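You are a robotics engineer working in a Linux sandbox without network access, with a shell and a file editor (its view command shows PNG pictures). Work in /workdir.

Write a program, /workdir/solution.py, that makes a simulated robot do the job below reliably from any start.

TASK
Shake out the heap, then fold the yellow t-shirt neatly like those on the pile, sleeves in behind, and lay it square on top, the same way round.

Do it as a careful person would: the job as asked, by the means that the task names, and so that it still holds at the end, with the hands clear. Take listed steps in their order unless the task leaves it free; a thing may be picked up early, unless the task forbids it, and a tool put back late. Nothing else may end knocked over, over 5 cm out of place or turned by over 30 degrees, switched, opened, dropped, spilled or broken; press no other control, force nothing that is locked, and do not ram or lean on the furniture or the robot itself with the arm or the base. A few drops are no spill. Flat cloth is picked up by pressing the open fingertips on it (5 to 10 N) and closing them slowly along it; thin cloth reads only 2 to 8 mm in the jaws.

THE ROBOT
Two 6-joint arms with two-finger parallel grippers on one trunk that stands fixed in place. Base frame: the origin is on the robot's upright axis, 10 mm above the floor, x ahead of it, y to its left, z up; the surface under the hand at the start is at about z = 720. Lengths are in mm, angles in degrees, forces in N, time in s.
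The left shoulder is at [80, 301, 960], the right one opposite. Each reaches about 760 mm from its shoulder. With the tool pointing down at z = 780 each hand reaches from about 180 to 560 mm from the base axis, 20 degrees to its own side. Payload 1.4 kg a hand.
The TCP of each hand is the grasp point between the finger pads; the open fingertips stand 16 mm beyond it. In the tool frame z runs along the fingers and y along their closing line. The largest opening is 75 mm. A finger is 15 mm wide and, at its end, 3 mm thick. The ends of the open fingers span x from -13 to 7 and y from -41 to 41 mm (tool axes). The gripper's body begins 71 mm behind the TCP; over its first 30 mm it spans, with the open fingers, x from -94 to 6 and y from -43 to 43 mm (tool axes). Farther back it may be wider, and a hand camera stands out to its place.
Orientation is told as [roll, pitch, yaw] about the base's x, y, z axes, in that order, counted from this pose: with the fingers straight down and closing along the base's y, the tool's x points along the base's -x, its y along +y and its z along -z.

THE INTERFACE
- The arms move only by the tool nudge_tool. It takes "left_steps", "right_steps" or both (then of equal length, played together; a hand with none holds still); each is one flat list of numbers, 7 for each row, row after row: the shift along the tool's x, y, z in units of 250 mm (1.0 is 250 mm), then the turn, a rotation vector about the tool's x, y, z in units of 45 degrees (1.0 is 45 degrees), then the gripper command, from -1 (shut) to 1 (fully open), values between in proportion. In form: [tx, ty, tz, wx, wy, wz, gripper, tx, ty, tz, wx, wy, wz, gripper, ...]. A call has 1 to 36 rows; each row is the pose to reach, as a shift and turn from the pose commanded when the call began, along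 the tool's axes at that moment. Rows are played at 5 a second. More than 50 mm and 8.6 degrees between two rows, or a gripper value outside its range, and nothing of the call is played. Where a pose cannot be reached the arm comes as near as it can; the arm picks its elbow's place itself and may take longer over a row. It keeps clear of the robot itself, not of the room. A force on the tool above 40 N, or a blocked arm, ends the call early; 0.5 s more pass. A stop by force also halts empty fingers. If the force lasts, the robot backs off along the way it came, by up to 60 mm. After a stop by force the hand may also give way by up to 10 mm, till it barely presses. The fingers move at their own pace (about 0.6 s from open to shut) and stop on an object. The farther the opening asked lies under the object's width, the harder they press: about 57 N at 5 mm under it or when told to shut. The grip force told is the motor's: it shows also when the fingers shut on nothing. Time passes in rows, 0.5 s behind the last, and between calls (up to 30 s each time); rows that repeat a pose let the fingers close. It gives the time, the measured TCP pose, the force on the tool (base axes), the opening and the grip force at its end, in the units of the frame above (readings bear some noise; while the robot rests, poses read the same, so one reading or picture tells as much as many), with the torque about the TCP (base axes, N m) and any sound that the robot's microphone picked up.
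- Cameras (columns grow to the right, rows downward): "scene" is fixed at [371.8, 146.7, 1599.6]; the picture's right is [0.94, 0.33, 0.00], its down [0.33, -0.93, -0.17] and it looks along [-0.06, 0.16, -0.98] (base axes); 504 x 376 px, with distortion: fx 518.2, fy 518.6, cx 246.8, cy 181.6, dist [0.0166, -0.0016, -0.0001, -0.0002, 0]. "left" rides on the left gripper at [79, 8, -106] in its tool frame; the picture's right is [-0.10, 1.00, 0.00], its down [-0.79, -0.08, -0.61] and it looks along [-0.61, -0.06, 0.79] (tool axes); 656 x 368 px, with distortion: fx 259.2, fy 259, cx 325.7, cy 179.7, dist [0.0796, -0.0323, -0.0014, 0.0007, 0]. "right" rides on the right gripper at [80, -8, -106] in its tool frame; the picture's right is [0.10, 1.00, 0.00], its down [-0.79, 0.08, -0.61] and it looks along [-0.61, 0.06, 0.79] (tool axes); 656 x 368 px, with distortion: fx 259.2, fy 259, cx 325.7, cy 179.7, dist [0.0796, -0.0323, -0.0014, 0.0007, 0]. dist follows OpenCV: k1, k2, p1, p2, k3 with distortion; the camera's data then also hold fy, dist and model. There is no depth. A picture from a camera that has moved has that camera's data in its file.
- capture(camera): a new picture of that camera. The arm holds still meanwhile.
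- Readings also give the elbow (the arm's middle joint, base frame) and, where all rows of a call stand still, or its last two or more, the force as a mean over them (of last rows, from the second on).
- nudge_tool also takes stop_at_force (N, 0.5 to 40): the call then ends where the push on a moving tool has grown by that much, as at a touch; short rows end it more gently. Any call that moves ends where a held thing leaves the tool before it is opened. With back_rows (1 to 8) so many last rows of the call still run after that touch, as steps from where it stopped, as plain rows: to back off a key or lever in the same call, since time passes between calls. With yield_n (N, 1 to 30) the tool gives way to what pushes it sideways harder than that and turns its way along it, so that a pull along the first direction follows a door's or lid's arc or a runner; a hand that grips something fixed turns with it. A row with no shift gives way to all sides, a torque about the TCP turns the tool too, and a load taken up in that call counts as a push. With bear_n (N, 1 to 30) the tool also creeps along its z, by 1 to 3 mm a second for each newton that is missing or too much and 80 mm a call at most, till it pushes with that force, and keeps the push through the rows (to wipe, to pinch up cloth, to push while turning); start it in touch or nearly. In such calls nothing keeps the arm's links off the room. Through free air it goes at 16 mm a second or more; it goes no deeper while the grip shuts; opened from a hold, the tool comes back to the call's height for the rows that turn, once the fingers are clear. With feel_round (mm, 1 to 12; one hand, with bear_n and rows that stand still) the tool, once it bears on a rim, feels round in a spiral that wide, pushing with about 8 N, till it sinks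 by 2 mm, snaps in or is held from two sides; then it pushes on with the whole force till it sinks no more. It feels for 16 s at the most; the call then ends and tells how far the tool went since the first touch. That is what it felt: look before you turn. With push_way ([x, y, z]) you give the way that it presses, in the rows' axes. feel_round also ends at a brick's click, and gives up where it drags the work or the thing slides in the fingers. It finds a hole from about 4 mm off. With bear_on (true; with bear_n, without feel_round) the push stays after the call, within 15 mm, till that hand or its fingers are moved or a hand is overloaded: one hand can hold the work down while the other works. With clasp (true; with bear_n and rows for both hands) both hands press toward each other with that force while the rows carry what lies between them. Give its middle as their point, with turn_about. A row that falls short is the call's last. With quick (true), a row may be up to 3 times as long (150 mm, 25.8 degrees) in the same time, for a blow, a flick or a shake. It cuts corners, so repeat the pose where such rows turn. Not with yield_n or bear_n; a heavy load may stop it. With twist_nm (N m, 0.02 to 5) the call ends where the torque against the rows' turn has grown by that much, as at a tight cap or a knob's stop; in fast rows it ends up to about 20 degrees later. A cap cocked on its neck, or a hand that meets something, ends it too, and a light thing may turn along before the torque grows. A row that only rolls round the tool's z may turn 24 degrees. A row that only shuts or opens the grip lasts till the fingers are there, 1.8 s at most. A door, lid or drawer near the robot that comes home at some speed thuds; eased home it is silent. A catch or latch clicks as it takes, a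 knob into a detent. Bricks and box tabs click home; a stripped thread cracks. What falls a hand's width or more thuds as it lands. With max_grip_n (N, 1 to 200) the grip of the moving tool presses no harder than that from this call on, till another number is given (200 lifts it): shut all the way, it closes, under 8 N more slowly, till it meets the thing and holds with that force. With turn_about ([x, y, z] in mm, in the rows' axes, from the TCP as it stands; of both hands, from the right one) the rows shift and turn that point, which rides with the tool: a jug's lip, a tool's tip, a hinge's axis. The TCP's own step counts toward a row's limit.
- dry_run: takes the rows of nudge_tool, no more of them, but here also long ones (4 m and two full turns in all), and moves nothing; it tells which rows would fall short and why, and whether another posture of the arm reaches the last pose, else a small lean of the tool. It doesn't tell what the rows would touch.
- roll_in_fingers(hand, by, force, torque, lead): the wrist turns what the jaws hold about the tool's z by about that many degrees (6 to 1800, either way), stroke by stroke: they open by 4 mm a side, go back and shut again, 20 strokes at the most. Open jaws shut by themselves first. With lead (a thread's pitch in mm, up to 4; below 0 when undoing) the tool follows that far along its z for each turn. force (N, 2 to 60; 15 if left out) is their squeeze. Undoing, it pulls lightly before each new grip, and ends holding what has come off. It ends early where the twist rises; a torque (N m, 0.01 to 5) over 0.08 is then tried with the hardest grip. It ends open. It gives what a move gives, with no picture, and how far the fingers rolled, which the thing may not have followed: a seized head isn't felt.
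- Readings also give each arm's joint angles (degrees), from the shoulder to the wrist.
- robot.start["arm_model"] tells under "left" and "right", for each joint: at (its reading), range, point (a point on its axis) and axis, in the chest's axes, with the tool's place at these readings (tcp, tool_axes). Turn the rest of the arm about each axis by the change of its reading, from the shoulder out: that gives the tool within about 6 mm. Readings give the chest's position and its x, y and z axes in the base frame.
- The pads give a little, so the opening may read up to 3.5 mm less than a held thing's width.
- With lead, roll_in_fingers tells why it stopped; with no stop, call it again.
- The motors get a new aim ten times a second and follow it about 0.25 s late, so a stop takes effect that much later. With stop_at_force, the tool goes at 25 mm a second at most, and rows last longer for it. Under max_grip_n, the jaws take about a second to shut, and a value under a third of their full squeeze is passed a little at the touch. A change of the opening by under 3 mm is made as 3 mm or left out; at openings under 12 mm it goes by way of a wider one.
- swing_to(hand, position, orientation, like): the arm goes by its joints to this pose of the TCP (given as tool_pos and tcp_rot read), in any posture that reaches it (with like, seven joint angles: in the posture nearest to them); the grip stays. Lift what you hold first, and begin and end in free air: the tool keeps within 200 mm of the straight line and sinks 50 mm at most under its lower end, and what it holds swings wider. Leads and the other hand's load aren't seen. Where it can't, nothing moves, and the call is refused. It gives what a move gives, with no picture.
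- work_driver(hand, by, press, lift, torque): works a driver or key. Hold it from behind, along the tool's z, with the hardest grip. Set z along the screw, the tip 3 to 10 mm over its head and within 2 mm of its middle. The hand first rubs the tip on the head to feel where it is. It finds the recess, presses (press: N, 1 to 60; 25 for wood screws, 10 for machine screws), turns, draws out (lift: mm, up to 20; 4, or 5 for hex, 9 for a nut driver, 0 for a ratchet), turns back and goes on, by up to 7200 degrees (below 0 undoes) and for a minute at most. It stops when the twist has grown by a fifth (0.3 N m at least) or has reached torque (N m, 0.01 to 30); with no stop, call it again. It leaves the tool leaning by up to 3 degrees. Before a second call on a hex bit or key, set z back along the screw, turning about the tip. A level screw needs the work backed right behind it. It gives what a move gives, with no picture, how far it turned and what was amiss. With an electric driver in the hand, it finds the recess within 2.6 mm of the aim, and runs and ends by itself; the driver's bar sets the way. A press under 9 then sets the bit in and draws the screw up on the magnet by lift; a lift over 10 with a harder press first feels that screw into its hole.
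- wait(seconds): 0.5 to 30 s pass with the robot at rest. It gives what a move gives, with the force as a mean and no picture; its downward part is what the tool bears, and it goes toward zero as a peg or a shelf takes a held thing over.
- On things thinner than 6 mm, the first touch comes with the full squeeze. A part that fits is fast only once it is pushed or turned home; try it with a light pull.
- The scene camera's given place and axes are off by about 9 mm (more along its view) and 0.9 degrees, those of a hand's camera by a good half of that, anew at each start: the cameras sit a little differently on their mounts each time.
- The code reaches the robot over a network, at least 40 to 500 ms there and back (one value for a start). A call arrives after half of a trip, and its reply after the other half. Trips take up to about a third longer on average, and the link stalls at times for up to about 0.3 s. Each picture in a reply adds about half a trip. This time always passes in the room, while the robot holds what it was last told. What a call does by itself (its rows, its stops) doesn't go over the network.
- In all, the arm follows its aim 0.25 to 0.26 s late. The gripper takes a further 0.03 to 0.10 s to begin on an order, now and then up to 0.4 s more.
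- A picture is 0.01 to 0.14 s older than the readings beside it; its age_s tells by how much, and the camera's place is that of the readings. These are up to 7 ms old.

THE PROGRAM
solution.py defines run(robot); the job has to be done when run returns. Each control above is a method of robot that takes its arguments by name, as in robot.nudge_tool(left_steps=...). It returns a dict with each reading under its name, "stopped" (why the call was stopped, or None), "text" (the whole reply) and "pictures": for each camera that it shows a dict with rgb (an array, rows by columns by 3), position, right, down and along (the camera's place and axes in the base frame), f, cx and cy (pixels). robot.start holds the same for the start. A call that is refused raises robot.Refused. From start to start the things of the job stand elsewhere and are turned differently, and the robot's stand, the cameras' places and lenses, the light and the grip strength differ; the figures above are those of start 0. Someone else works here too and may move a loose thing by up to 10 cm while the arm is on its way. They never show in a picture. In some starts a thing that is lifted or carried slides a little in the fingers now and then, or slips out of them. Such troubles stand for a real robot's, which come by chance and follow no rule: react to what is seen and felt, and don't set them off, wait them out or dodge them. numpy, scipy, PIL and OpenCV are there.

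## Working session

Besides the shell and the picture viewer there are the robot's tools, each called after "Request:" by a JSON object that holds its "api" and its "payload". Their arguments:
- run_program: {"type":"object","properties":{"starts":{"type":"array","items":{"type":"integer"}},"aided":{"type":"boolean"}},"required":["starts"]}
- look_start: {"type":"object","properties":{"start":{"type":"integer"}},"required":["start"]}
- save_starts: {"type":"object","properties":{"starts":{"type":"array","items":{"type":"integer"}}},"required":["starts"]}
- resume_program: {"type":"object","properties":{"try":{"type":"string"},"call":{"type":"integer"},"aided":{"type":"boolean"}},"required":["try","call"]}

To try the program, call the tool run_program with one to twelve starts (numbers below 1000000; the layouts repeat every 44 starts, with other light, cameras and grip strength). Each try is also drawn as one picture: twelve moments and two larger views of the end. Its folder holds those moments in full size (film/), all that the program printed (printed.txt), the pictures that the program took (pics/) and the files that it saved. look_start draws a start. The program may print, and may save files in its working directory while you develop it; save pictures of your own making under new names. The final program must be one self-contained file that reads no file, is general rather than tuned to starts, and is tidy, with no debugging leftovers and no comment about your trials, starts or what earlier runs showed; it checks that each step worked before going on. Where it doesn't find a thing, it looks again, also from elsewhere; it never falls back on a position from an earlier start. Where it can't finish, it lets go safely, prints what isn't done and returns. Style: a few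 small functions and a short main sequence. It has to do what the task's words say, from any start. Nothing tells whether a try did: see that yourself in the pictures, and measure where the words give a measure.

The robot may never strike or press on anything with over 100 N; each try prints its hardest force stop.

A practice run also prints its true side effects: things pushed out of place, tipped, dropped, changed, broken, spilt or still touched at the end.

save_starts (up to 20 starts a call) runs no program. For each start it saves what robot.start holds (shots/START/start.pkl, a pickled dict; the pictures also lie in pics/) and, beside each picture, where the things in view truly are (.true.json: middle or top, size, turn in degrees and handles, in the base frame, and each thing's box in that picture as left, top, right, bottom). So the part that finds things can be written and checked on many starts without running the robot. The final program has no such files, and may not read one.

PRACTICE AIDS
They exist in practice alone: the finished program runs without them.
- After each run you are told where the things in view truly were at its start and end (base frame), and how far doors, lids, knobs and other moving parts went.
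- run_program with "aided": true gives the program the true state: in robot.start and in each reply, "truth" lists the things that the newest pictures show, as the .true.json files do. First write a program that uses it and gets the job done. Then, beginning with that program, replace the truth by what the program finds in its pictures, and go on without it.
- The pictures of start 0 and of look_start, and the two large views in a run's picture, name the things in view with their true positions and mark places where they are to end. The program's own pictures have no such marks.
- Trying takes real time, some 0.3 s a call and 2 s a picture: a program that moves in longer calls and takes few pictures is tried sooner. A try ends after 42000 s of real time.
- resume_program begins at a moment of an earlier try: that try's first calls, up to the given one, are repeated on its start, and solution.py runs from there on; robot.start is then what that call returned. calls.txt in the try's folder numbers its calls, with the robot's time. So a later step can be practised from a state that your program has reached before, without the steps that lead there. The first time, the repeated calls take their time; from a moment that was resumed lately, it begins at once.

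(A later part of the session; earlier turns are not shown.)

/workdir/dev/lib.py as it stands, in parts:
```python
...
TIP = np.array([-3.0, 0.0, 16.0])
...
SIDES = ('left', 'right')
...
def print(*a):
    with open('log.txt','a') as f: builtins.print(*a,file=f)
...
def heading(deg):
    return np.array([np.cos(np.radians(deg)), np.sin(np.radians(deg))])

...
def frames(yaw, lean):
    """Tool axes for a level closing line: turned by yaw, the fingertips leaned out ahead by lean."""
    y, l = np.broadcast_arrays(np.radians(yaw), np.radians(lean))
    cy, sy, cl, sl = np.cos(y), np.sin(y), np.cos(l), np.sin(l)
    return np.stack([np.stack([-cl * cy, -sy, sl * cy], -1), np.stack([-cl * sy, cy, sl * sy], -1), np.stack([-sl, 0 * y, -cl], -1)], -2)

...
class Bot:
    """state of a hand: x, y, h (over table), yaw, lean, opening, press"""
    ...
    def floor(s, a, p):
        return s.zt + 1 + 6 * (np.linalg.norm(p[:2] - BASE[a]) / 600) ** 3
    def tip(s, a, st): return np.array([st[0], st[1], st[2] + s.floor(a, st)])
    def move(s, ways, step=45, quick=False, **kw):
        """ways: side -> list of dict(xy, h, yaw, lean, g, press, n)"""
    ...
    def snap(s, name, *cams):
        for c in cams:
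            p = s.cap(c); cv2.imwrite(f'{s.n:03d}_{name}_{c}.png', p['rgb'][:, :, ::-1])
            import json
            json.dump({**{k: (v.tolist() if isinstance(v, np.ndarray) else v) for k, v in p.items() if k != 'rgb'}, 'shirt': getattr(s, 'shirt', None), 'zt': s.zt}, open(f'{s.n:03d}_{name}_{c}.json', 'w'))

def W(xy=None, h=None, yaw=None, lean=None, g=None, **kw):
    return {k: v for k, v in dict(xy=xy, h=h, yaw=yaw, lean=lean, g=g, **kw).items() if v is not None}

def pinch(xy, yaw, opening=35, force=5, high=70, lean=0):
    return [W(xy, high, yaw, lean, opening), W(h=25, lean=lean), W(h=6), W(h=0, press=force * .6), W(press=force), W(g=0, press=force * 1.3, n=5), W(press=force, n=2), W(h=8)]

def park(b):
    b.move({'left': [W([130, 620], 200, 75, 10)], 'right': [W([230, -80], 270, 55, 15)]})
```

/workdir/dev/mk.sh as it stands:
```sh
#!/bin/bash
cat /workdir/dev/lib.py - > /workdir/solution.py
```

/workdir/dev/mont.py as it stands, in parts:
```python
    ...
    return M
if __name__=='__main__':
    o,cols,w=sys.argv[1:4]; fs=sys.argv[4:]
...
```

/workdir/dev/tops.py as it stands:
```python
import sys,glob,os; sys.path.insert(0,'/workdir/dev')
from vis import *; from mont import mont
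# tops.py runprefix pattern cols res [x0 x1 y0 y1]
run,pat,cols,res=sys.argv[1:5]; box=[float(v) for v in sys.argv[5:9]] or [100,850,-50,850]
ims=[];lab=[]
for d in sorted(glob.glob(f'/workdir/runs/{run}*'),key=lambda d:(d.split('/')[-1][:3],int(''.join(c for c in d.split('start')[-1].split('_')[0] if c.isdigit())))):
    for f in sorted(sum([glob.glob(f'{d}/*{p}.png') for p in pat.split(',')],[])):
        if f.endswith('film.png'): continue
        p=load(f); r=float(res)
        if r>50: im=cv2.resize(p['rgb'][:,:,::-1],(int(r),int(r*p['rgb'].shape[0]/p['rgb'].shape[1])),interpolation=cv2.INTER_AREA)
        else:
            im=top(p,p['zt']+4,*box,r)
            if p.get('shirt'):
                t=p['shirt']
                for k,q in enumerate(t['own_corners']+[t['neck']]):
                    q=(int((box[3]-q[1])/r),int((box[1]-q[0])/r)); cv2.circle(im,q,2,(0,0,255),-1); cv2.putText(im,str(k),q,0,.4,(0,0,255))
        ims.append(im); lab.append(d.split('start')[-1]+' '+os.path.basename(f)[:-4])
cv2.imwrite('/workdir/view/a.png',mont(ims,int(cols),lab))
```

```bash
cd /workdir; d=$(ls -d runs/* | tail -1); cat $d/log.txt; tail -3 $d/calls.txt; python3 dev/tops.py 007 hang_left,hang_right,laid_scene,laid_right 2 656
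```

```text
[1] cap scene own [[292, 308, 735], [315, 622, 740], [533, 674, 742], [550, 216, 746], [461, 447, 739]] open 0.67 top 765.0
[2 t=41.9 w=17 n=22 over=1.5] l tip [322. 613. 744.] err [-3. -1. -0.] F [3.5, 4.7, -2.1] g 2.2 
[2 t=41.9 w=17 n=22 over=1.5] r tip [298. 317. 754.] err [-4.  1.  4.] F [-5.4, -12.5, 2.2] g 1.5 
[3 t=45.4 w=36 n=13 over=0.9] l tip [ 330.  489. 1225.] err [ 0. -0.  0.] F [-1.2, -0.7, -4.2] g 2.2 
[3 t=45.4 w=36 n=13 over=0.9] r tip [ 327.  201. 1225.] err [-3.  1. -4.] F [-1.6, -4.4, -6.7] g 1.5 
[4] cap left own [[329, 199, 1205], [314, 486, 1221], [303, 512, 918], [311, 193, 873], [338, 413, 818]] open 0.16 top 1240.0
[5] cap right own [[329, 199, 1205], [314, 486, 1221], [301, 505, 918], [306, 193, 874], [338, 413, 818]] open 0.16 top 1240.0
[6 t=49.6 w=57 n=11 over=2.0] l tip [241. 530. 750.] err [1. 1. 6.] F [1.6, -0.4, 1.3] g 2.2 
[6 t=49.6 w=57 n=11 over=2.0] r tip [251. 243. 762.] err [11.  3. 13.] F [0.0, -2.8, -0.1] g 0.2 
     ! right hand out of reach, approached as far as the arm can: row 11 (row 11: the arm would meet the robot's body; short by 18.0 mm and 0.0 degrees)
[7 t=50.9 w=64 n=4 over=0.5] l tip [218. 532. 766.] err [ -2.   3. -49.] F [2.3, 0.4, -1.5] g 35.2 
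[7 t=50.9 w=64 n=4 over=0.5] r tip [250. 241. 751.] err [ 19.  -1. -68.] F [-0.6, -3.4, 0.4] g 35.2 
     ! right hand out of reach, approached as far as the arm can: row 2 (row 2: the arm would meet the robot's body; short by 27.0 mm and 0.0 degrees)
[8 t=52.1 w=68 n=10 over=-0.8] l tip [210. 537. 778.] err [  80.  -83. -157.] F [1.6, 4.2, -2.4] g 35.2 
[8 t=52.1 w=68 n=10 over=-0.8] r tip [250. 237. 749.] err [  20.  317. -256.] F [0.3, 1.2, 0.6] g 35.2 
     ! right hand out of reach, approached as far as the arm can: row 1 (row 1: the arm would meet the robot's body; short by 37.0 mm and 1.0 degrees)
[9] cap scene own [[250, 225, 735], [230, 544, 743], [575, 584, 743], [583, 184, 741], [511, 423, 735]] open 0.8 top 784.0
[10] cap right own [[250, 225, 735], [230, 544, 743], [575, 584, 743], [583, 184, 741], [511, 423, 735]] open 0.8 top 784.0
24 52.1 s nudge_tool
25 52.5 s capture
26 53.0 s capture
```

View /workdir/view/a.png

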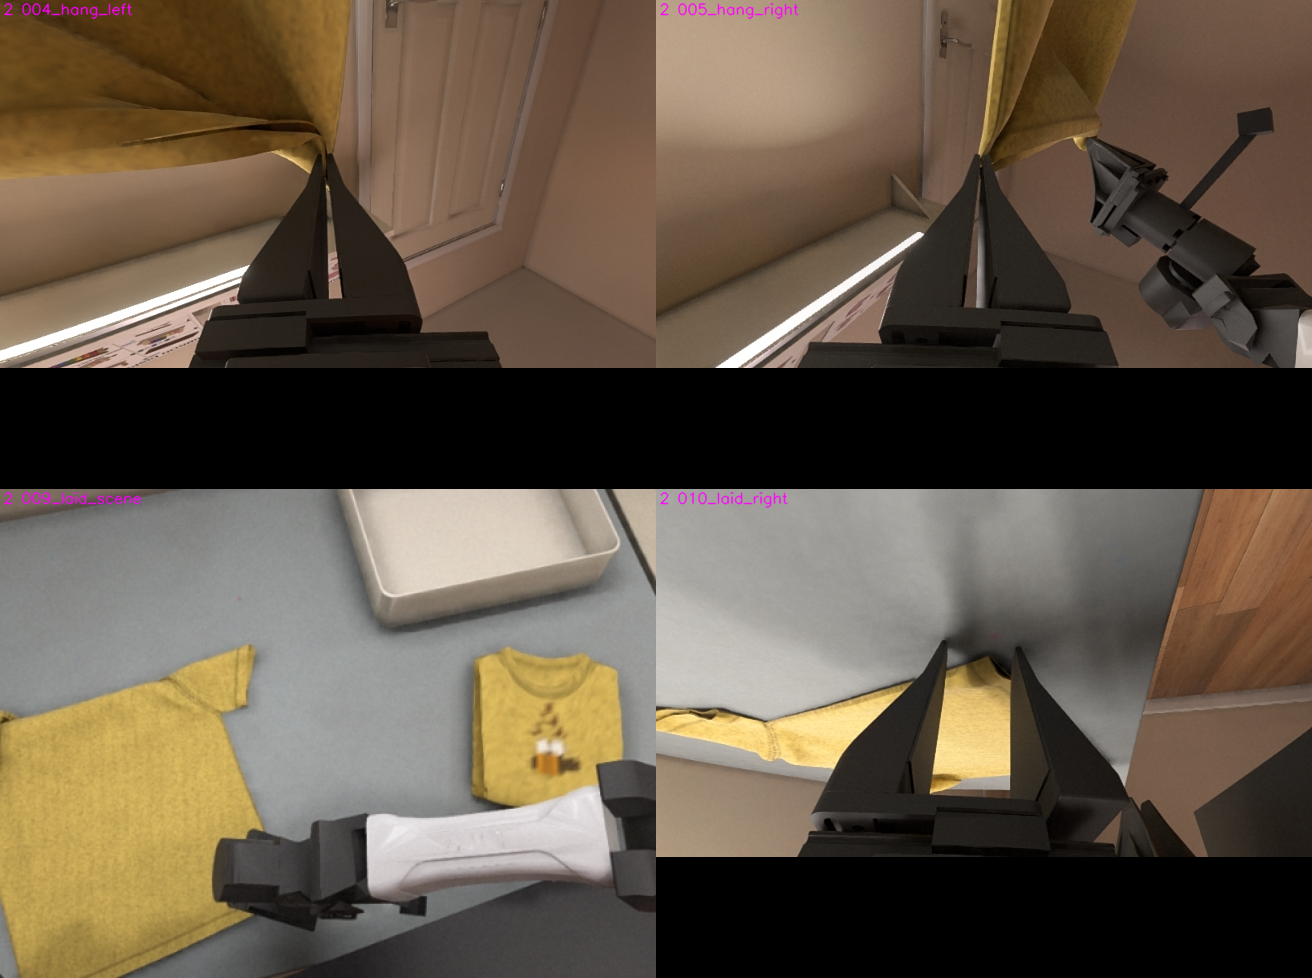

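```bash
cd /workdir; dev/mk.sh <<'E'
def run(robot):
    b=Bot(robot)
    def probe(a,sts):
        p0,R0=b.cmd[a]; flat=[]
        for st in sts:
            R=frames(st[3],st[4]); p=b.tip(a,np.array(st,float))
            flat+=list(R0.T@((p-R@TIP)-(p0-R0@TIP))/250)+list(Rot.from_matrix(R0.T@R).as_rotvec(degrees=True)/45)+[0]
        t=robot.dry_run(**{a+'_steps':[float(v) for v in flat]})['text']
        import re
        m=re.search(r'\(row (\d+): ([^;]*)',t)
        return (sts[int(m[1])-1][0],m[2][-12:]) if m else None
    b.move({'left':[W([300,600],200,45,0,35)],'right':[W([350,-300],200,0,0,35)]})
    for y in (300,420,500,560):
        for yaw,lean in ((0,0),(0,-20),(60,0),(90,0)):
            print('left',y,yaw,lean,[probe('left',[(x,y,h,yaw,lean) for x in range(400,100,-10)]) for h in (0,40,80,130,180)])
    b.move({'left':[W([130,620],200,75,10)],'right':[W([350,0],200,45,20,35)]})
    for y,yaw,lean in ((240,55,25),(240,70,25),(290,72,35),(290,85,35),(330,74,44),(0,0,0),(0,45,0),(0,90,0),(-150,0,0),(-150,45,0)):
        print('right',y,yaw,lean,[probe('right',[(x,y,h,yaw,lean) for x in range(290,100,-10)]) for h in (0,40,80,130,180)])
    b.move({'right':[W([250,-300],250,0,20,35)]})
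    # speed
    for quick in (False,True):
      for name,A,B in (('tang',([300,600],400,40,70),([450,150],400,-10,70)),('rad',([300,300],400,0,70),([700,300],400,0,70)),('vert',([450,500],500,20,70),([450,500],150,20,70)),('yaw',([300,600],150,-30,0),([300,600],150,120,0)),('lean',([400,600],200,40,10),([400,600],200,40,80))):
        b.move({'left':[W(*A)]}); q0=np.array(b.r['left_joint angles'])
        print(name,quick); b.move({'left':[W(*B)]},step=140 if quick else 46,quick=quick); print('      dq',np.array(b.r['left_joint angles'])-q0)
E
```

```text
(no output)
```

Request:
{"api": "run_program", "payload": {"starts": [3], "aided": true}}

```text
start 3: the program ran to its end; ended at 70 s after 154 calls; force stops 0; side effects: none; picture: runs/008_start3/film.png
truly, at the start (base frame, mm): yellow t-shirt middle [459.0, 178.0, 757.0], its own corners (two of the hem, then the upper outer ends) [[459.0, 257.0, 726.0], [464.0, 184.0, 726.0], [358.0, 134.0, 726.0], [539.0, 227.0, 726.0]], the middle of its top edge [431.0, 95.0, 730.0], 20% lying open; folded yellow t-shirt middle [391.0, -192.0, 756.0], turned -77.0 degrees; folded yellow t-shirt middle [401.0, -181.0, 735.0], turned -80.0 degrees
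truly, at the end (base frame, mm): yellow t-shirt middle [459.0, 178.0, 757.0], its own corners (two of the hem, then the upper outer ends) [[459.0, 257.0, 726.0], [464.0, 184.0, 726.0], [358.0, 134.0, 726.0], [539.0, 227.0, 726.0]], the middle of its top edge [431.0, 95.0, 730.0], 20% lying open; folded yellow t-shirt middle [391.0, -192.0, 756.0], turned -77.0 degrees; folded yellow t-shirt middle [401.0, -181.0, 735.0], turned -80.0 degrees
```

```bash
cd /workdir; d=$(ls -d runs/* | tail -1); grep -E '^(left|right)' $d/log.txt | sed "s/, \"robot's body\"/B/g; s/[()]//g"; grep -A3 -E '^(tang|rad|vert|yaw|lean)' $d/log.txt | grep -vE '^--' | cut -c1-80 | sed 's/tip.*//' | tr '\n' ' ' | sed 's/\(tang\|rad\|vert\|yaw\|lean\)/\n\1/g'
```

```text
left 300 0 0 [260B, 200B, 220B, 220B, 190B]
left 300 0 -20 [150B, 160B, 170B, 170B, 400, 'he shoulder']
left 300 60 0 [220B, 200B, 190B, 180B, 160B]
left 300 90 0 [200B, 200B, 190B, 180B, 160B]
left 420 0 0 [260B, 170B, 170B, 170B, None]
left 420 0 -20 [140B, 160B, 170B, 160B, 400, 'he shoulder']
left 420 60 0 [220B, 200B, 190B, 180B, 120B]
left 420 90 0 [200B, 200B, 190B, 180B, None]
left 500 0 0 [None, None, None, None, None]
left 500 0 -20 [None, None, None, 400, 'he shoulder', 400, 'he shoulder']
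left 500 60 0 [220B, None, None, None, None]
left 500 90 0 [180B, None, None, None, None]
left 560 0 0 [None, None, None, None, None]
left 560 0 -20 [None, 400, 'he shoulder', 400, 'he shoulder', 400, 'he shoulder', 400, 'he shoulder']
left 560 60 0 [None, None, None, None, None]
left 560 90 0 [None, None, None, None, None]
right 240 55 25 [240B, 240B, 200B, 180B, 290, 'this posture']
right 240 70 25 [210B, 210B, 200B, 180B, 290, 'this posture']
right 290 72 35 [210B, 210B, 210B, 180B, 290, 'this posture']
right 290 85 35 [200B, 200B, 200B, 290, 'is stretched', 290, 'this posture']
right 330 74 44 [210B, 210B, 210B, 180B, 290, 'is stretched']
right 0 0 0 [260B, 170B, 170B, 170B, None]
right 0 45 0 [230B, 190B, 190B, 180B, None]
right 0 90 0 [200B, 200B, 190B, 180B, None]
right -150 0 0 [260B, 170B, 170B, 170B, None]
right -150 45 0 [230B, 190B, 190B, 180B, None]

tang False [6 t=28.6 w=28 n=11 over=0.6] l        dq [86.9  6.2  0.  -3.5 -2.8 34.2 13.5] [7 t=30.5 w=29 n=5 over=0.9] l  
rad False [8 t=32.9 w=30 n=9 over=0.6] l        dq [ -0.5  91.2   0.  -76.2 -14.4  -0.9  -0.3] [9 t=35.1 w=31 n=8 over=0.6] l  
vert False [10 t=37.4 w=33 n=8 over=0.7] l        dq [ -0.3  17.1   0.   70.3 -87.7  -0.6  -0.2] [11 t=40.6 w=34 n=12 over=0.8] l  
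yaw False [12 t=45.3 w=37 n=20 over=0.7] l        dq [-11.1   2.6   0.   -3.4   1.3   0.2 138.2] [13 t=48.1 w=38 n=11 over=0.6] l  
lean False [14 t=50.7 w=40 n=10 over=0.6] l        dq [  -0.4  -32.7    0.    95.  -131.8   -2.     0.2] [15 t=52.4 w=41 n=5 over=0.7] l  
tang True [16 t=53.8 w=41 n=4 over=0.6] l        dq [86.   6.8  0.  -4.5 -2.2 33.1 12.4] [17 t=55.5 w=42 n=5 over=0.7] l  
rad True [18 t=56.8 w=43 n=3 over=0.7] l        dq [ -2.   90.4   0.  -76.4 -12.4  -2.2  -0.7] [19 t=59.0 w=44 n=8 over=0.6] l  
vert True [20 t=60.3 w=45 n=3 over=0.7] l        dq [ -0.8  17.5   0.   71.7 -87.5  -0.8  -0.4] [21 t=63.3 w=47 n=12 over=0.6] l  
yaw True [22 t=65.3 w=48 n=7 over=0.6] l        dq [-11.    2.5   0.   -3.2   1.    0.4 138.3] [23 t=68.2 w=49 n=11 over=0.7] l  
lean True [24 t=69.7 w=50 n=4 over=0.7] l        dq [  -0.8  -32.9    0.    95.8 -133.3   -2.2    0.4] 
```

```bash
cd /workdir
cat > dev/chain.py <<'E'
import numpy as np,cv2
def sim(rows,L=420,drag=1.0,mu=.6,N=22,lag=.12,T=None,trace=False):
    """rows (B,K,2) at 0.2 s; vectorised over B"""
    rows=np.asarray(rows,float); B,K,_=rows.shape; l=L/(N-1); dt=.004
    x=np.repeat(rows[:,:1],N,1).copy(); x[:,:,1]-=np.arange(N)*l; v=np.zeros_like(x); h=rows[:,0].copy(); tr=[]
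    drag=np.broadcast_to(drag,(B,))[:,None,None]
    for i in range(int(((K-1)*.2+.7)/dt)):
        t=i*dt/.2; k=min(int(t),K-2); a=min(t-k,1); h+=(rows[:,k]*(1-a)+rows[:,k+1]*a-h)*dt/lag
        tg=np.gradient(x,axis=1); tg/=np.linalg.norm(tg,axis=2,keepdims=True)+1e-9; n=tg[:,:,::-1]*[1,-1]
        vn=(v*n).sum(2,keepdims=True); v-=n*vn*np.minimum(1,drag*abs(vn)/1000*dt); v[:,:,1]-=9810*dt; v*=1-.2*dt
        p=x+v*dt; p[:,0]=h
        for it in range(12):
            for o in (0,1):
                A=p[:,o:N-1:2]; Bq=p[:,o+1::2]; d=Bq-A; ln=np.linalg.norm(d,axis=2,keepdims=True); c=d*(1-l/ln)/2
                A+=c; Bq-=c
                if o==0: p[:,1]-=c[:,0]; p[:,0]=h
        pen=np.maximum(-p[:,:,1],0); p[:,:,1]+=pen; dx=p[:,:,0]-x[:,:,0]; p[:,:,0]-=np.clip(dx,-mu*pen,mu*pen)
        v=(p-x)/dt; x=p
        if trace and i%25==0: tr.append(x.copy())
    return (x,tr) if trace else x
if __name__=='__main__':
    rng=np.random.default_rng(0)
    m=np.array([(290,490),(400,490),(540,490),(570,400),(560,260),(520,130),(430,60),(350,30),(310,20),(290,10)],float); sd=np.ones_like(m)*35; sd[0]=0; sd[-2:]=0
    for g in range(8):
        R=m+sd*rng.standard_normal((120,*m.shape)); R[0]=m; R[:,:,0]=R[:,:,0].clip(270,560); R[:,:,1]=R[:,:,1].clip(10,500)
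        for k in range(1,len(m)):
            d=R[:,k]-R[:,k-1]; R[:,k]=R[:,k-1]+d*np.minimum(1,138/np.linalg.norm(d,axis=1,keepdims=True))
        sc=0
        for dr,lag in ((0.1,.08),(2.,.15),(0.1,.15)):
            x=sim(R,drag=dr,lag=lag); e=x[:,-1,0]-x[:,0,0]; sc=sc+e
        o=np.argsort(-sc)[:15]; m=R[o].mean(0); sd=R[o].std(0)*1.1; print(g,sc[0]/3,sc[o].mean()/3)
    print(m.round().tolist())
E
python3 dev/chain.py
```

```text
0 274.0464193832261 387.4868773208074
1 394.06647767159643 409.72264615038733
2 416.8152169886436 420.0059170051392
3 420.72526663811647 420.731310818476
4 420.73823835007687 420.7345701280226
5 420.73607594209074 420.7364041163112
6 420.737245190205 420.7375785616302
7 420.7313409289288 420.73735791225914
[[290.0, 490.0], [422.0, 474.0], [554.0, 482.0], [555.0, 491.0], [548.0, 361.0], [510.0, 233.0], [458.0, 123.0], [382.0, 54.0], [310.0, 20.0], [290.0, 10.0]]
```

```bash
cd /workdir; python3 - <<'E'
s=open('dev/lib.py').read()
s=s.replace("def tip(s, a, st): return np.array([st[0], st[1], st[2] + s.floor(a, st)])","def tip(s, a, st): return np.array([*(st[:2] + heading(st[3]) * 6 * np.tanh(st[4] / 10)), st[2] + s.floor(a, st)])")
s=s.replace("W([130, 620], 200, 75, 10)","W([190, 660], 200, 75, 10)").replace("W([230, -80], 270, 55, 15)","W([260, -80], 270, 55, 15)")
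open('dev/lib.py','w').write(s)
E
cat > dev/last.sh <<'E'
#!/bin/bash
# last.sh patterns cols res [box]
cd /workdir; d=$(ls -d runs/* | tail -1); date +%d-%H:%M; [ -z "$Q" ] && grep -v 'cap [lr]' $d/log.txt | sed 's/ F \[[^]]*\]//' | cut -c1-150; tail -5 $d/printed.txt; n=$(basename $d | cut -c1-3); python3 dev/tops.py $n "$@"
E
chmod +x dev/last.sh
dev/mk.sh <<'E'
def run(robot):
    b=Bot(robot,733); c=b.own
    pr,pl=c[0]+[18,14,0],c[1]+[18,-14,0]
    b.move({'left':pinch(pl,20,42),'right':pinch(pr,60,42)})
    d=np.linalg.norm(pl-pr)+5
    def pair(pts,**kw):
        b.move({'left':[W([x,y+d],h,20,l) for x,y,h,l in pts],'right':[W([x,y],h,55,l) for x,y,h,l in pts]},**kw)
    pair([(380,230,250,50),(290,220,490,75)])
    b.snap('hang','left','right')
    pair([(422,200,480,80),(554,180,485,85),(555,180,490,85),(548,180,361,75),(510,190,233,60),(458,205,123,45),(382,220,54,30),(310,235,20,25),(280,240,10,25)],quick=True,step=145)
    b.move({a:[W(g=35,h=12,n=2),W(b.at[a][:2]+[-20,0],30),W(h=80)] for a in SIDES})
    park(b); b.snap('laid','scene','right')
E
```

```text
(no output)
```

Request:
{"api": "resume_program", "payload": {"try": "006_start2", "call": 16, "aided": true}}

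```text
start 2: the program ran to its end; ended at 61 s after 10 calls; force stops 0; side effects: none; picture: runs/009_start2/film.png
truly, at the start (base frame, mm): yellow t-shirt middle [433.0, 175.0, 765.0], its own corners (two of the hem, then the upper outer ends) [[429.0, 96.0, 735.0], [428.0, 168.0, 734.0], [536.0, 213.0, 734.0], [351.0, 129.0, 734.0]], the middle of its top edge [465.0, 256.0, 738.0], 20% lying open; folded yellow t-shirt middle [338.0, -150.0, 764.0], turned -115.0 degrees; folded yellow t-shirt middle [348.0, -148.0, 743.0], turned -118.0 degrees
truly, at the end (base frame, mm): yellow t-shirt middle [485.0, 378.0, 737.0], its own corners (two of the hem, then the upper outer ends) [[260.0, 227.0, 735.0], [268.0, 539.0, 742.0], [586.0, 589.0, 741.0], [571.0, 140.0, 737.0]], the middle of its top edge [682.0, 369.0, 735.0], 96% lying open; folded yellow t-shirt middle [338.0, -150.0, 764.0], turned -115.0 degrees; folded yellow t-shirt middle [348.0, -148.0, 743.0], turned -118.0 degrees
```

```bash
/workdir/dev/last.sh laid_scene,laid_right 2 600
```

```text
03-23:53
[1] cap scene own [[292, 308, 735], [315, 622, 740], [533, 674, 742], [550, 216, 746], [461, 447, 739]] open 0.67 top 765.0
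[2 t=42.3 w=22 n=22 over=1.9] l tip [329. 606. 744.] err [-4. -2.  1.] g 2.8 
[2 t=42.3 w=22 n=22 over=1.9] r tip [311. 332. 759.] err [-2.  5.  9.] g 3.0 
[3 t=45.8 w=44 n=13 over=0.9] l tip [ 294.  511. 1223.] err [-2. -3. -2.] g 2.8 
[3 t=45.8 w=44 n=13 over=0.9] r tip [ 292.  224. 1226.] err [-1. -1. -3.] g 2.8 
[6 t=49.6 w=68 n=9 over=2.0] l tip [288. 533. 750.] err [ 3. -1.  5.] g 2.8 
[6 t=49.6 w=68 n=9 over=2.0] r tip [281. 255. 755.] err [-3. 10.  5.] g 2.8 
[7 t=56.9 w=98 n=5 over=6.3] l tip [261. 535. 812.] err [-4.  1. -3.] g 34.8 
[7 t=56.9 w=98 n=5 over=6.3] r tip [260. 240. 816.] err [-4. -5. -3.] g 34.8 
[8 t=59.5 w=100 n=9 over=0.8] l tip [191. 664. 940.] err [-1. -1.  4.] g 34.8 
[8 t=59.5 w=100 n=9 over=0.8] r tip [ 262.  -71. 1002.] err [-1.  4. -2.] g 34.8 
[9] cap scene own [[260, 227, 735], [268, 539, 742], [586, 589, 741], [571, 140, 737], [682, 369, 735]] open 0.96 top 761.0
```

View /workdir/view/a.png

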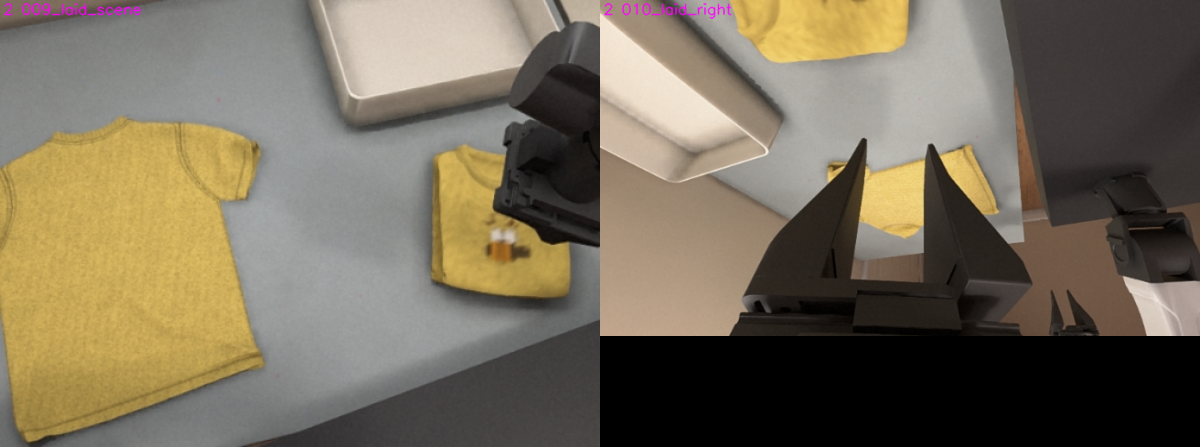

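```bash
cd /workdir; python3 dev/tops.py 009 laid_scene 1 1 200 750 -300 650; tail -2 runs/009_start2/calls.txt
```

```text
25 59.9 s capture
26 60.4 s capture
```

View /workdir/view/a.png

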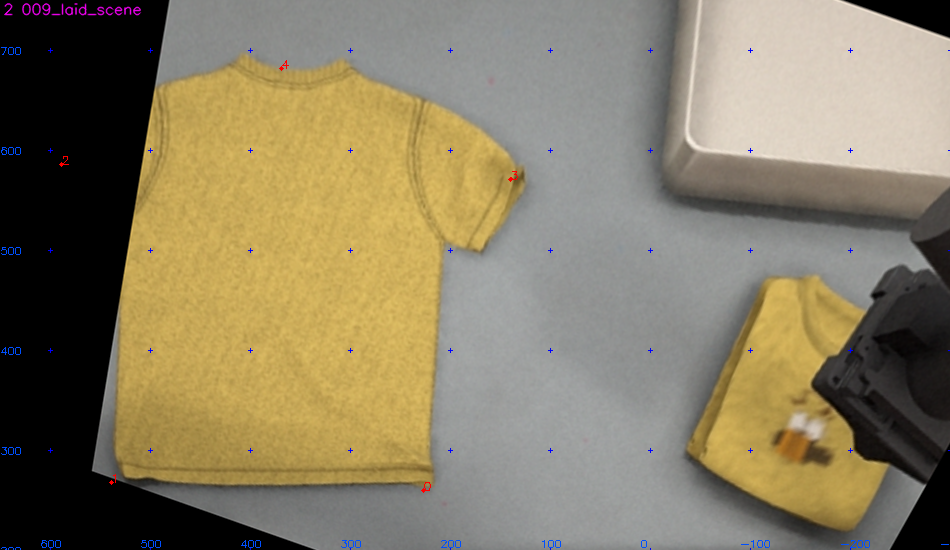

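```bash
cd /workdir
dev/mk.sh <<'E'
def run(robot):
    b=Bot(robot,733); c=b.own
    o=(c[0]+c[1])[:2]/2+[4,-3]; U=c[4][:2]-o; U/=np.linalg.norm(U); V=np.array([-U[1],U[0]])
    P=lambda u,v:o+u*U+v*V
    def fold(u,v,name,yaw=0):
        sg=np.sign(v); r=abs(v)-92
        way=pinch(P(u,v),yaw,36,high=60)
        for t in (30,60,90,120,150): way.append(W(P(u,sg*(92+r*np.cos(np.radians(t)))),8+.8*r*np.sin(np.radians(t)),lean=0,step=25))
        way+=[W(P(u,sg*(92-r)),14,lean=0,n=2),W(P(u,sg*(92-r-4)),14,g=30,n=3),W(P(u,sg*(92-r-25)),25),W(h=70)]
        b.move({'left':way}); b.snap(name,'left'); b.move({'left':[W([220,680],150,70,10)]}); b.snap(name,'scene')
    fold(110,-145,'f'); fold(300,-205,'f'); fold(300,205,'f',15); fold(60,145,'f')
E
```

```text
(no output)
```

Request:
{"api": "resume_program", "payload": {"try": "009_start2", "call": 26, "aided": true}}

```text
start 2: the program ran to its end; ended at 116 s after 20 calls; force stops 0; side effects: none; picture: runs/010_start2/film.png
truly, at the start (base frame, mm): yellow t-shirt middle [433.0, 175.0, 765.0], its own corners (two of the hem, then the upper outer ends) [[429.0, 96.0, 735.0], [428.0, 168.0, 734.0], [536.0, 213.0, 734.0], [351.0, 129.0, 734.0]], the middle of its top edge [465.0, 256.0, 738.0], 20% lying open; folded yellow t-shirt middle [338.0, -150.0, 764.0], turned -115.0 degrees; folded yellow t-shirt middle [348.0, -148.0, 743.0], turned -118.0 degrees
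truly, at the end (base frame, mm): yellow t-shirt middle [478.0, 358.0, 740.0], its own corners (two of the hem, then the upper outer ends) [[261.0, 330.0, 759.0], [274.0, 480.0, 751.0], [579.0, 365.0, 751.0], [517.0, 160.0, 738.0]], the middle of its top edge [676.0, 360.0, 735.0], 65% lying open; folded yellow t-shirt middle [338.0, -150.0, 764.0], turned -115.0 degrees; folded yellow t-shirt middle [348.0, -148.0, 743.0], turned -118.0 degrees
```

```bash
/workdir/dev/last.sh f_scene 4 1.2 200 750 100 650 | grep -v cap
```

```text
03-23:57
[2 t=69.0 w=28 n=36 over=1.4] l tip [373. 365. 756.] err [-5.  2. -4.] g 29.8 
[3 t=70.1 w=32 n=1 over=0.9] l tip [376. 365. 802.] err [-1.  1. -3.] g 29.8 
[5 t=73.5 w=34 n=10 over=1.4] l tip [221. 686. 886.] err [-1.  2. -0.] g 29.8 
[7 t=82.0 w=49 n=36 over=1.3] l tip [572. 322. 830.] err [1. 4. 2.] g 0.0 
[8 t=85.1 w=51 n=11 over=0.9] l tip [572. 423. 803.] err [-2.  5. -5.] g 30.2 
[10 t=88.5 w=53 n=10 over=1.4] l tip [221. 685. 886.] err [-0.  1.  0.] g 30.2 
[12 t=97.0 w=83 n=36 over=1.3] l tip [570. 365. 773.] err [-1.  5.  2.] g 2.8 
[13 t=99.2 w=94 n=6 over=1.0] l tip [571. 333. 803.] err [ 0.  6. -5.] g 30.2 
[15 t=103.0 w=99 n=12 over=1.4] l tip [217. 686. 884.] err [-5.  2. -2.] g 30.2 
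[17 t=111.6 w=105 n=36 over=1.4] l tip [328. 396. 805.] err [-0.  4.  0.] g 30.0 
[19 t=115.0 w=107 n=10 over=1.4] l tip [218. 683. 884.] err [-3. -1. -2.] g 30.0 
```

View /workdir/view/a.png

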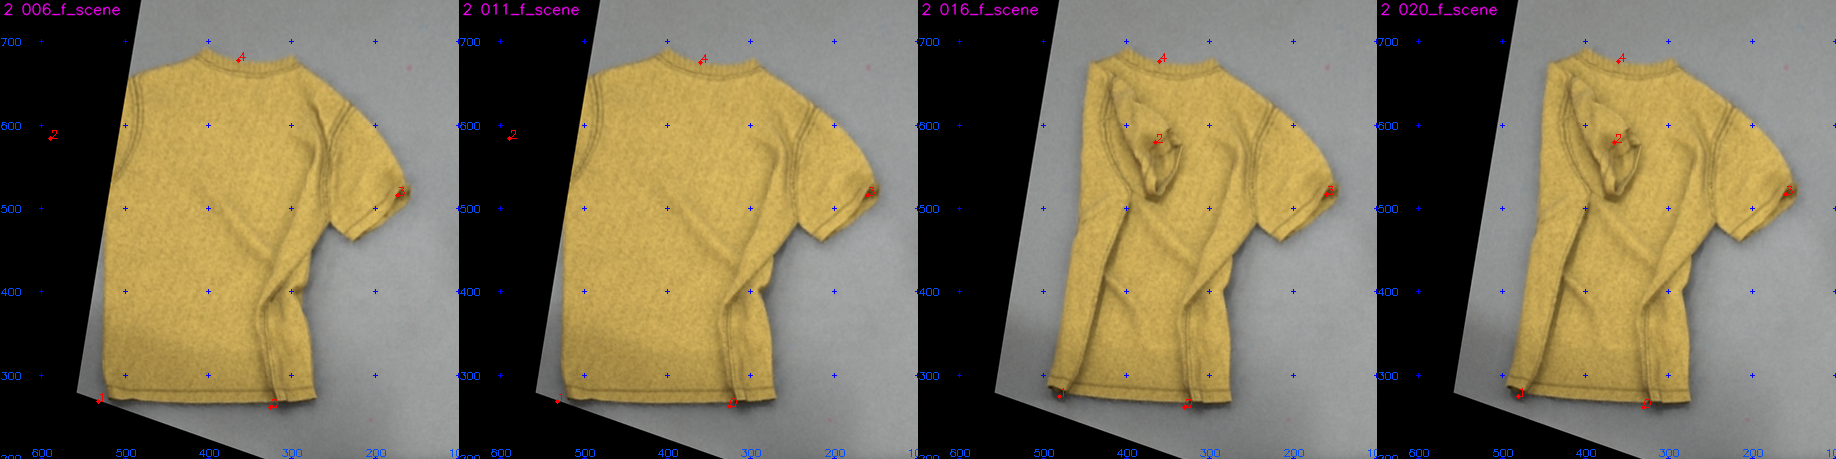

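```bash
cd /workdir; dev/mk.sh <<'E'
def run(robot):
    b=Bot(robot,733); c=b.own
    o=(c[0]+c[1])[:2]/2+[4,-3]; U=c[4][:2]-o; U/=np.linalg.norm(U); V=np.array([-U[1],U[0]])
    P=lambda u,v:o+u*U+v*V
    def carry(p,q,yaw=0,over=None,high=.8,op=36):
        p=P(*p);q=P(*q); r=np.linalg.norm(q-p)/2; e=(q-p)/r/2; q1=q if over is None else P(*over)
        way=pinch(p,yaw,op,high=60)
        for t in (30,60,90,120,150): way.append(W(p+(q1-p)*(1-np.cos(np.radians(t)))/2,8+high*r*np.sin(np.radians(t)),lean=0,step=30))
        way+=[W(q1,22,lean=0,n=2),W(q,14,lean=0),W(q+4*e,14,g=30,n=3),W(q+25*e,25),W(h=70)]
        b.move({'left':way}); b.move({'left':[W([220,680],150,70,10)]}); b.snap('f','scene')
    carry((290,-205),(290,15),over=(315,15))
    carry((20,145),(38,45))
    carry((290,205),(290,-15),15)
    carry((20,0),(372,0),10)
E
```

```text
(no output)
```

Request:
{"api": "resume_program", "payload": {"try": "009_start2", "call": 26, "aided": true}}

```text
start 2: the program ran to its end; ended at 115 s after 16 calls; force stops 0; side effects: none; picture: runs/011_start2/film.png
truly, at the start (base frame, mm): yellow t-shirt middle [433.0, 175.0, 765.0], its own corners (two of the hem, then the upper outer ends) [[429.0, 96.0, 735.0], [428.0, 168.0, 734.0], [536.0, 213.0, 734.0], [351.0, 129.0, 734.0]], the middle of its top edge [465.0, 256.0, 738.0], 20% lying open; folded yellow t-shirt middle [338.0, -150.0, 764.0], turned -115.0 degrees; folded yellow t-shirt middle [348.0, -148.0, 743.0], turned -118.0 degrees
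truly, at the end (base frame, mm): yellow t-shirt middle [581.0, 387.0, 749.0], its own corners (two of the hem, then the upper outer ends) [[550.0, 366.0, 777.0], [645.0, 401.0, 775.0], [565.0, 406.0, 753.0], [586.0, 366.0, 745.0]], the middle of its top edge [680.0, 361.0, 736.0], 24% lying open; folded yellow t-shirt middle [338.0, -150.0, 764.0], turned -115.0 degrees; folded yellow t-shirt middle [348.0, -148.0, 743.0], turned -118.0 degrees
```

```bash
Q=1 /workdir/dev/last.sh f_scene 4 1.2 200 750 100 650
```

```text
04-00:01
```

View /workdir/view/a.png

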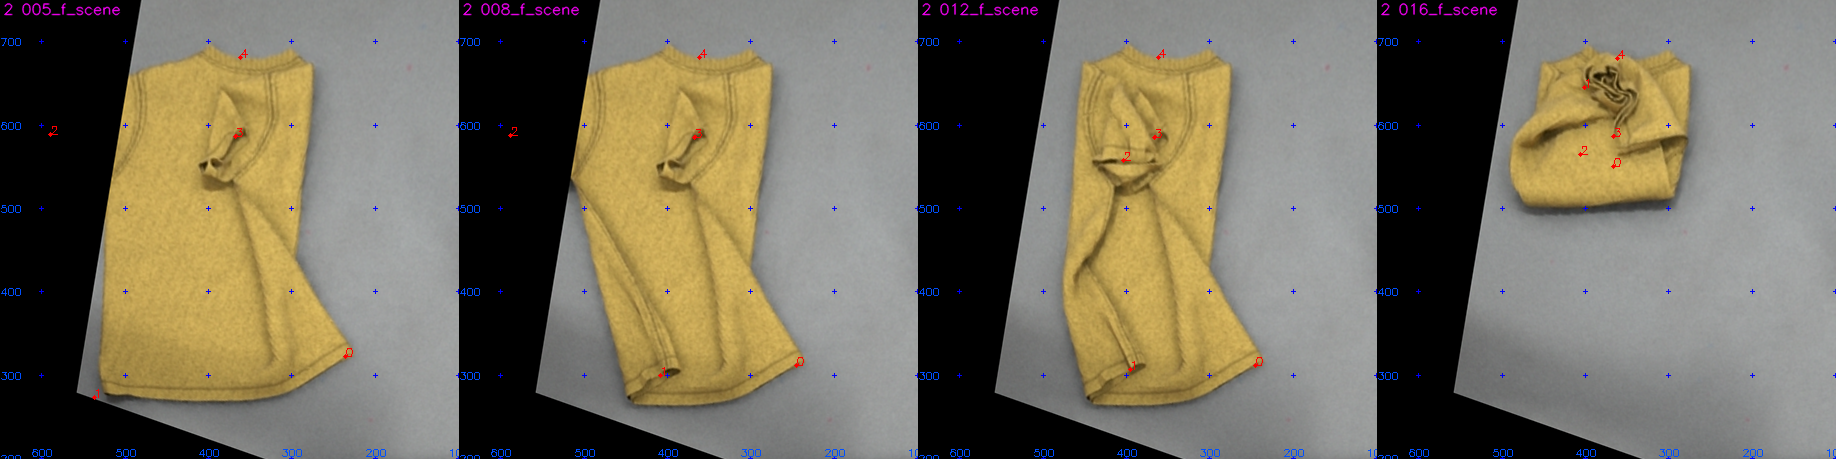

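```bash
cd /workdir
dev/mk.sh <<'E'
def run(robot):
    b=Bot(robot,733); c=b.own
    o=(c[0]+c[1])[:2]/2+[4,-3]; U=c[4][:2]-o; U/=np.linalg.norm(U); V=np.array([-U[1],U[0]])
    P=lambda u,v:o+u*U+v*V
    def carry(p,q,yaw=0,high=.8,op=36):
        r=np.linalg.norm(q-p)/2; e=(q-p)/r/2
        way=pinch(p,yaw,op,high=60)
        for t in (30,60,90,120,150): way.append(W(p+(q-p)*(1-np.cos(np.radians(t)))/2,8+high*r*np.sin(np.radians(t)),lean=0,step=30))
        way+=[W(q,16,lean=0,n=2),W(q+4*e,16,g=30,n=3),W(q+25*e,25),W(h=70)]
        b.move({'left':way}); b.move({'left':[W([220,680],150,70,10)]}); b.snap('f','scene')
    carry(P(285,-200),P(285,12),high=.5)
    carry(b.own[0,:2]+18*U+10*V,P(18,-42))
    carry(P(285,200),P(285,-12),15,high=.5)
    carry(b.own[1,:2]+18*U-10*V,P(18,42))
    b.move({'left':pinch(P(22,72),10,42),'right':pinch(P(22,-72),55,42)})
    def pair(pts,**kw):
        b.move({'left':[W(P(u,v+70),h,10,0) for u,v,h in pts],'right':[W(P(u,v-70),h,55,0) for u,v,h in pts]},**kw)
    pair([(10,-30,60),(0,-60,130),(-5,-60,195),(60,-60,178),(120,-60,135),(160,-60,80),(175,-60,35)],step=30)
    b.move({a:[W(g=35,h=37,n=2),W(b.at[a][:2]+[15,0],50),W(h=110)] for a in SIDES})
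    park(b); b.snap('f','scene')
E
```

```text
(no output)
```

Request:
{"api": "resume_program", "payload": {"try": "009_start2", "call": 26, "aided": true}}

```text
start 2: the program ran to its end; ended at 131 s after 20 calls; force stops 0; side effects: none; picture: runs/012_start2/film.png
truly, at the start (base frame, mm): yellow t-shirt middle [433.0, 175.0, 765.0], its own corners (two of the hem, then the upper outer ends) [[429.0, 96.0, 735.0], [428.0, 168.0, 734.0], [536.0, 213.0, 734.0], [351.0, 129.0, 734.0]], the middle of its top edge [465.0, 256.0, 738.0], 20% lying open; folded yellow t-shirt middle [338.0, -150.0, 764.0], turned -115.0 degrees; folded yellow t-shirt middle [348.0, -148.0, 743.0], turned -118.0 degrees
truly, at the end (base frame, mm): yellow t-shirt middle [423.0, 404.0, 748.0], its own corners (two of the hem, then the upper outer ends) [[225.0, 434.0, 752.0], [434.0, 357.0, 770.0], [411.0, 565.0, 742.0], [475.0, 365.0, 747.0]], the middle of its top edge [576.0, 395.0, 735.0], 40% lying open; folded yellow t-shirt middle [338.0, -150.0, 764.0], turned -115.0 degrees; folded yellow t-shirt middle [348.0, -148.0, 743.0], turned -118.0 degrees
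```

```bash
/workdir/dev/last.sh f_scene 5 1.4 200 750 100 650 | tail -14
```

```text
[11 t=103.7 w=152 n=11 over=0.8] l tip [218. 687. 883.] err [-4.  3. -3.] g 30.2 
[12] cap scene own [[258, 344, 754], [272, 529, 742], [593, 595, 743], [573, 356, 745], [681, 364, 736]] open 0.71 top 765.0
[13 t=111.9 w=186 n=34 over=1.4] l tip [286. 403. 805.] err [-0.  6.  0.] g 30.2 
[14 t=114.8 w=187 n=10 over=0.9] l tip [219. 688. 885.] err [-2.  3. -1.] g 30.2 
[15] cap scene own [[254, 348, 756], [278, 426, 752], [572, 583, 742], [572, 356, 745], [681, 364, 736]] open 0.63 top 765.0
[16 t=120.5 w=209 n=22 over=1.3] l tip [291. 450. 741.] err [-1. -1. -1.] g 3.8 
[16 t=120.5 w=209 n=22 over=1.3] r tip [287. 309. 754.] err [-4. -3.  5.] g 0.0 
[17 t=125.3 w=243 n=20 over=0.8] l tip [440. 387. 771.] err [-3.  2.  1.] g 3.8 
[17 t=125.3 w=243 n=20 over=0.8] r tip [440. 247. 784.] err [-3. -4.  6.] g 0.0 
[18 t=127.2 w=254 n=5 over=0.9] l tip [455. 389. 838.] err [-3.  4. -8.] g 34.5 
[18 t=127.2 w=254 n=5 over=0.9] r tip [455. 243. 853.] err [-3. -7.  0.] g 35.2 
[19 t=130.0 w=257 n=10 over=0.8] l tip [190. 666. 932.] err [-1.  1. -4.] g 34.5 
[19 t=130.0 w=257 n=10 over=0.8] r tip [ 266.  -80. 1007.] err [ 3. -4.  2.] g 35.2 
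[20] cap scene own [[225, 434, 752], [434, 357, 770], [411, 565, 742], [475, 365, 747], [576, 395, 735]] open 0.4 top 794.0
```

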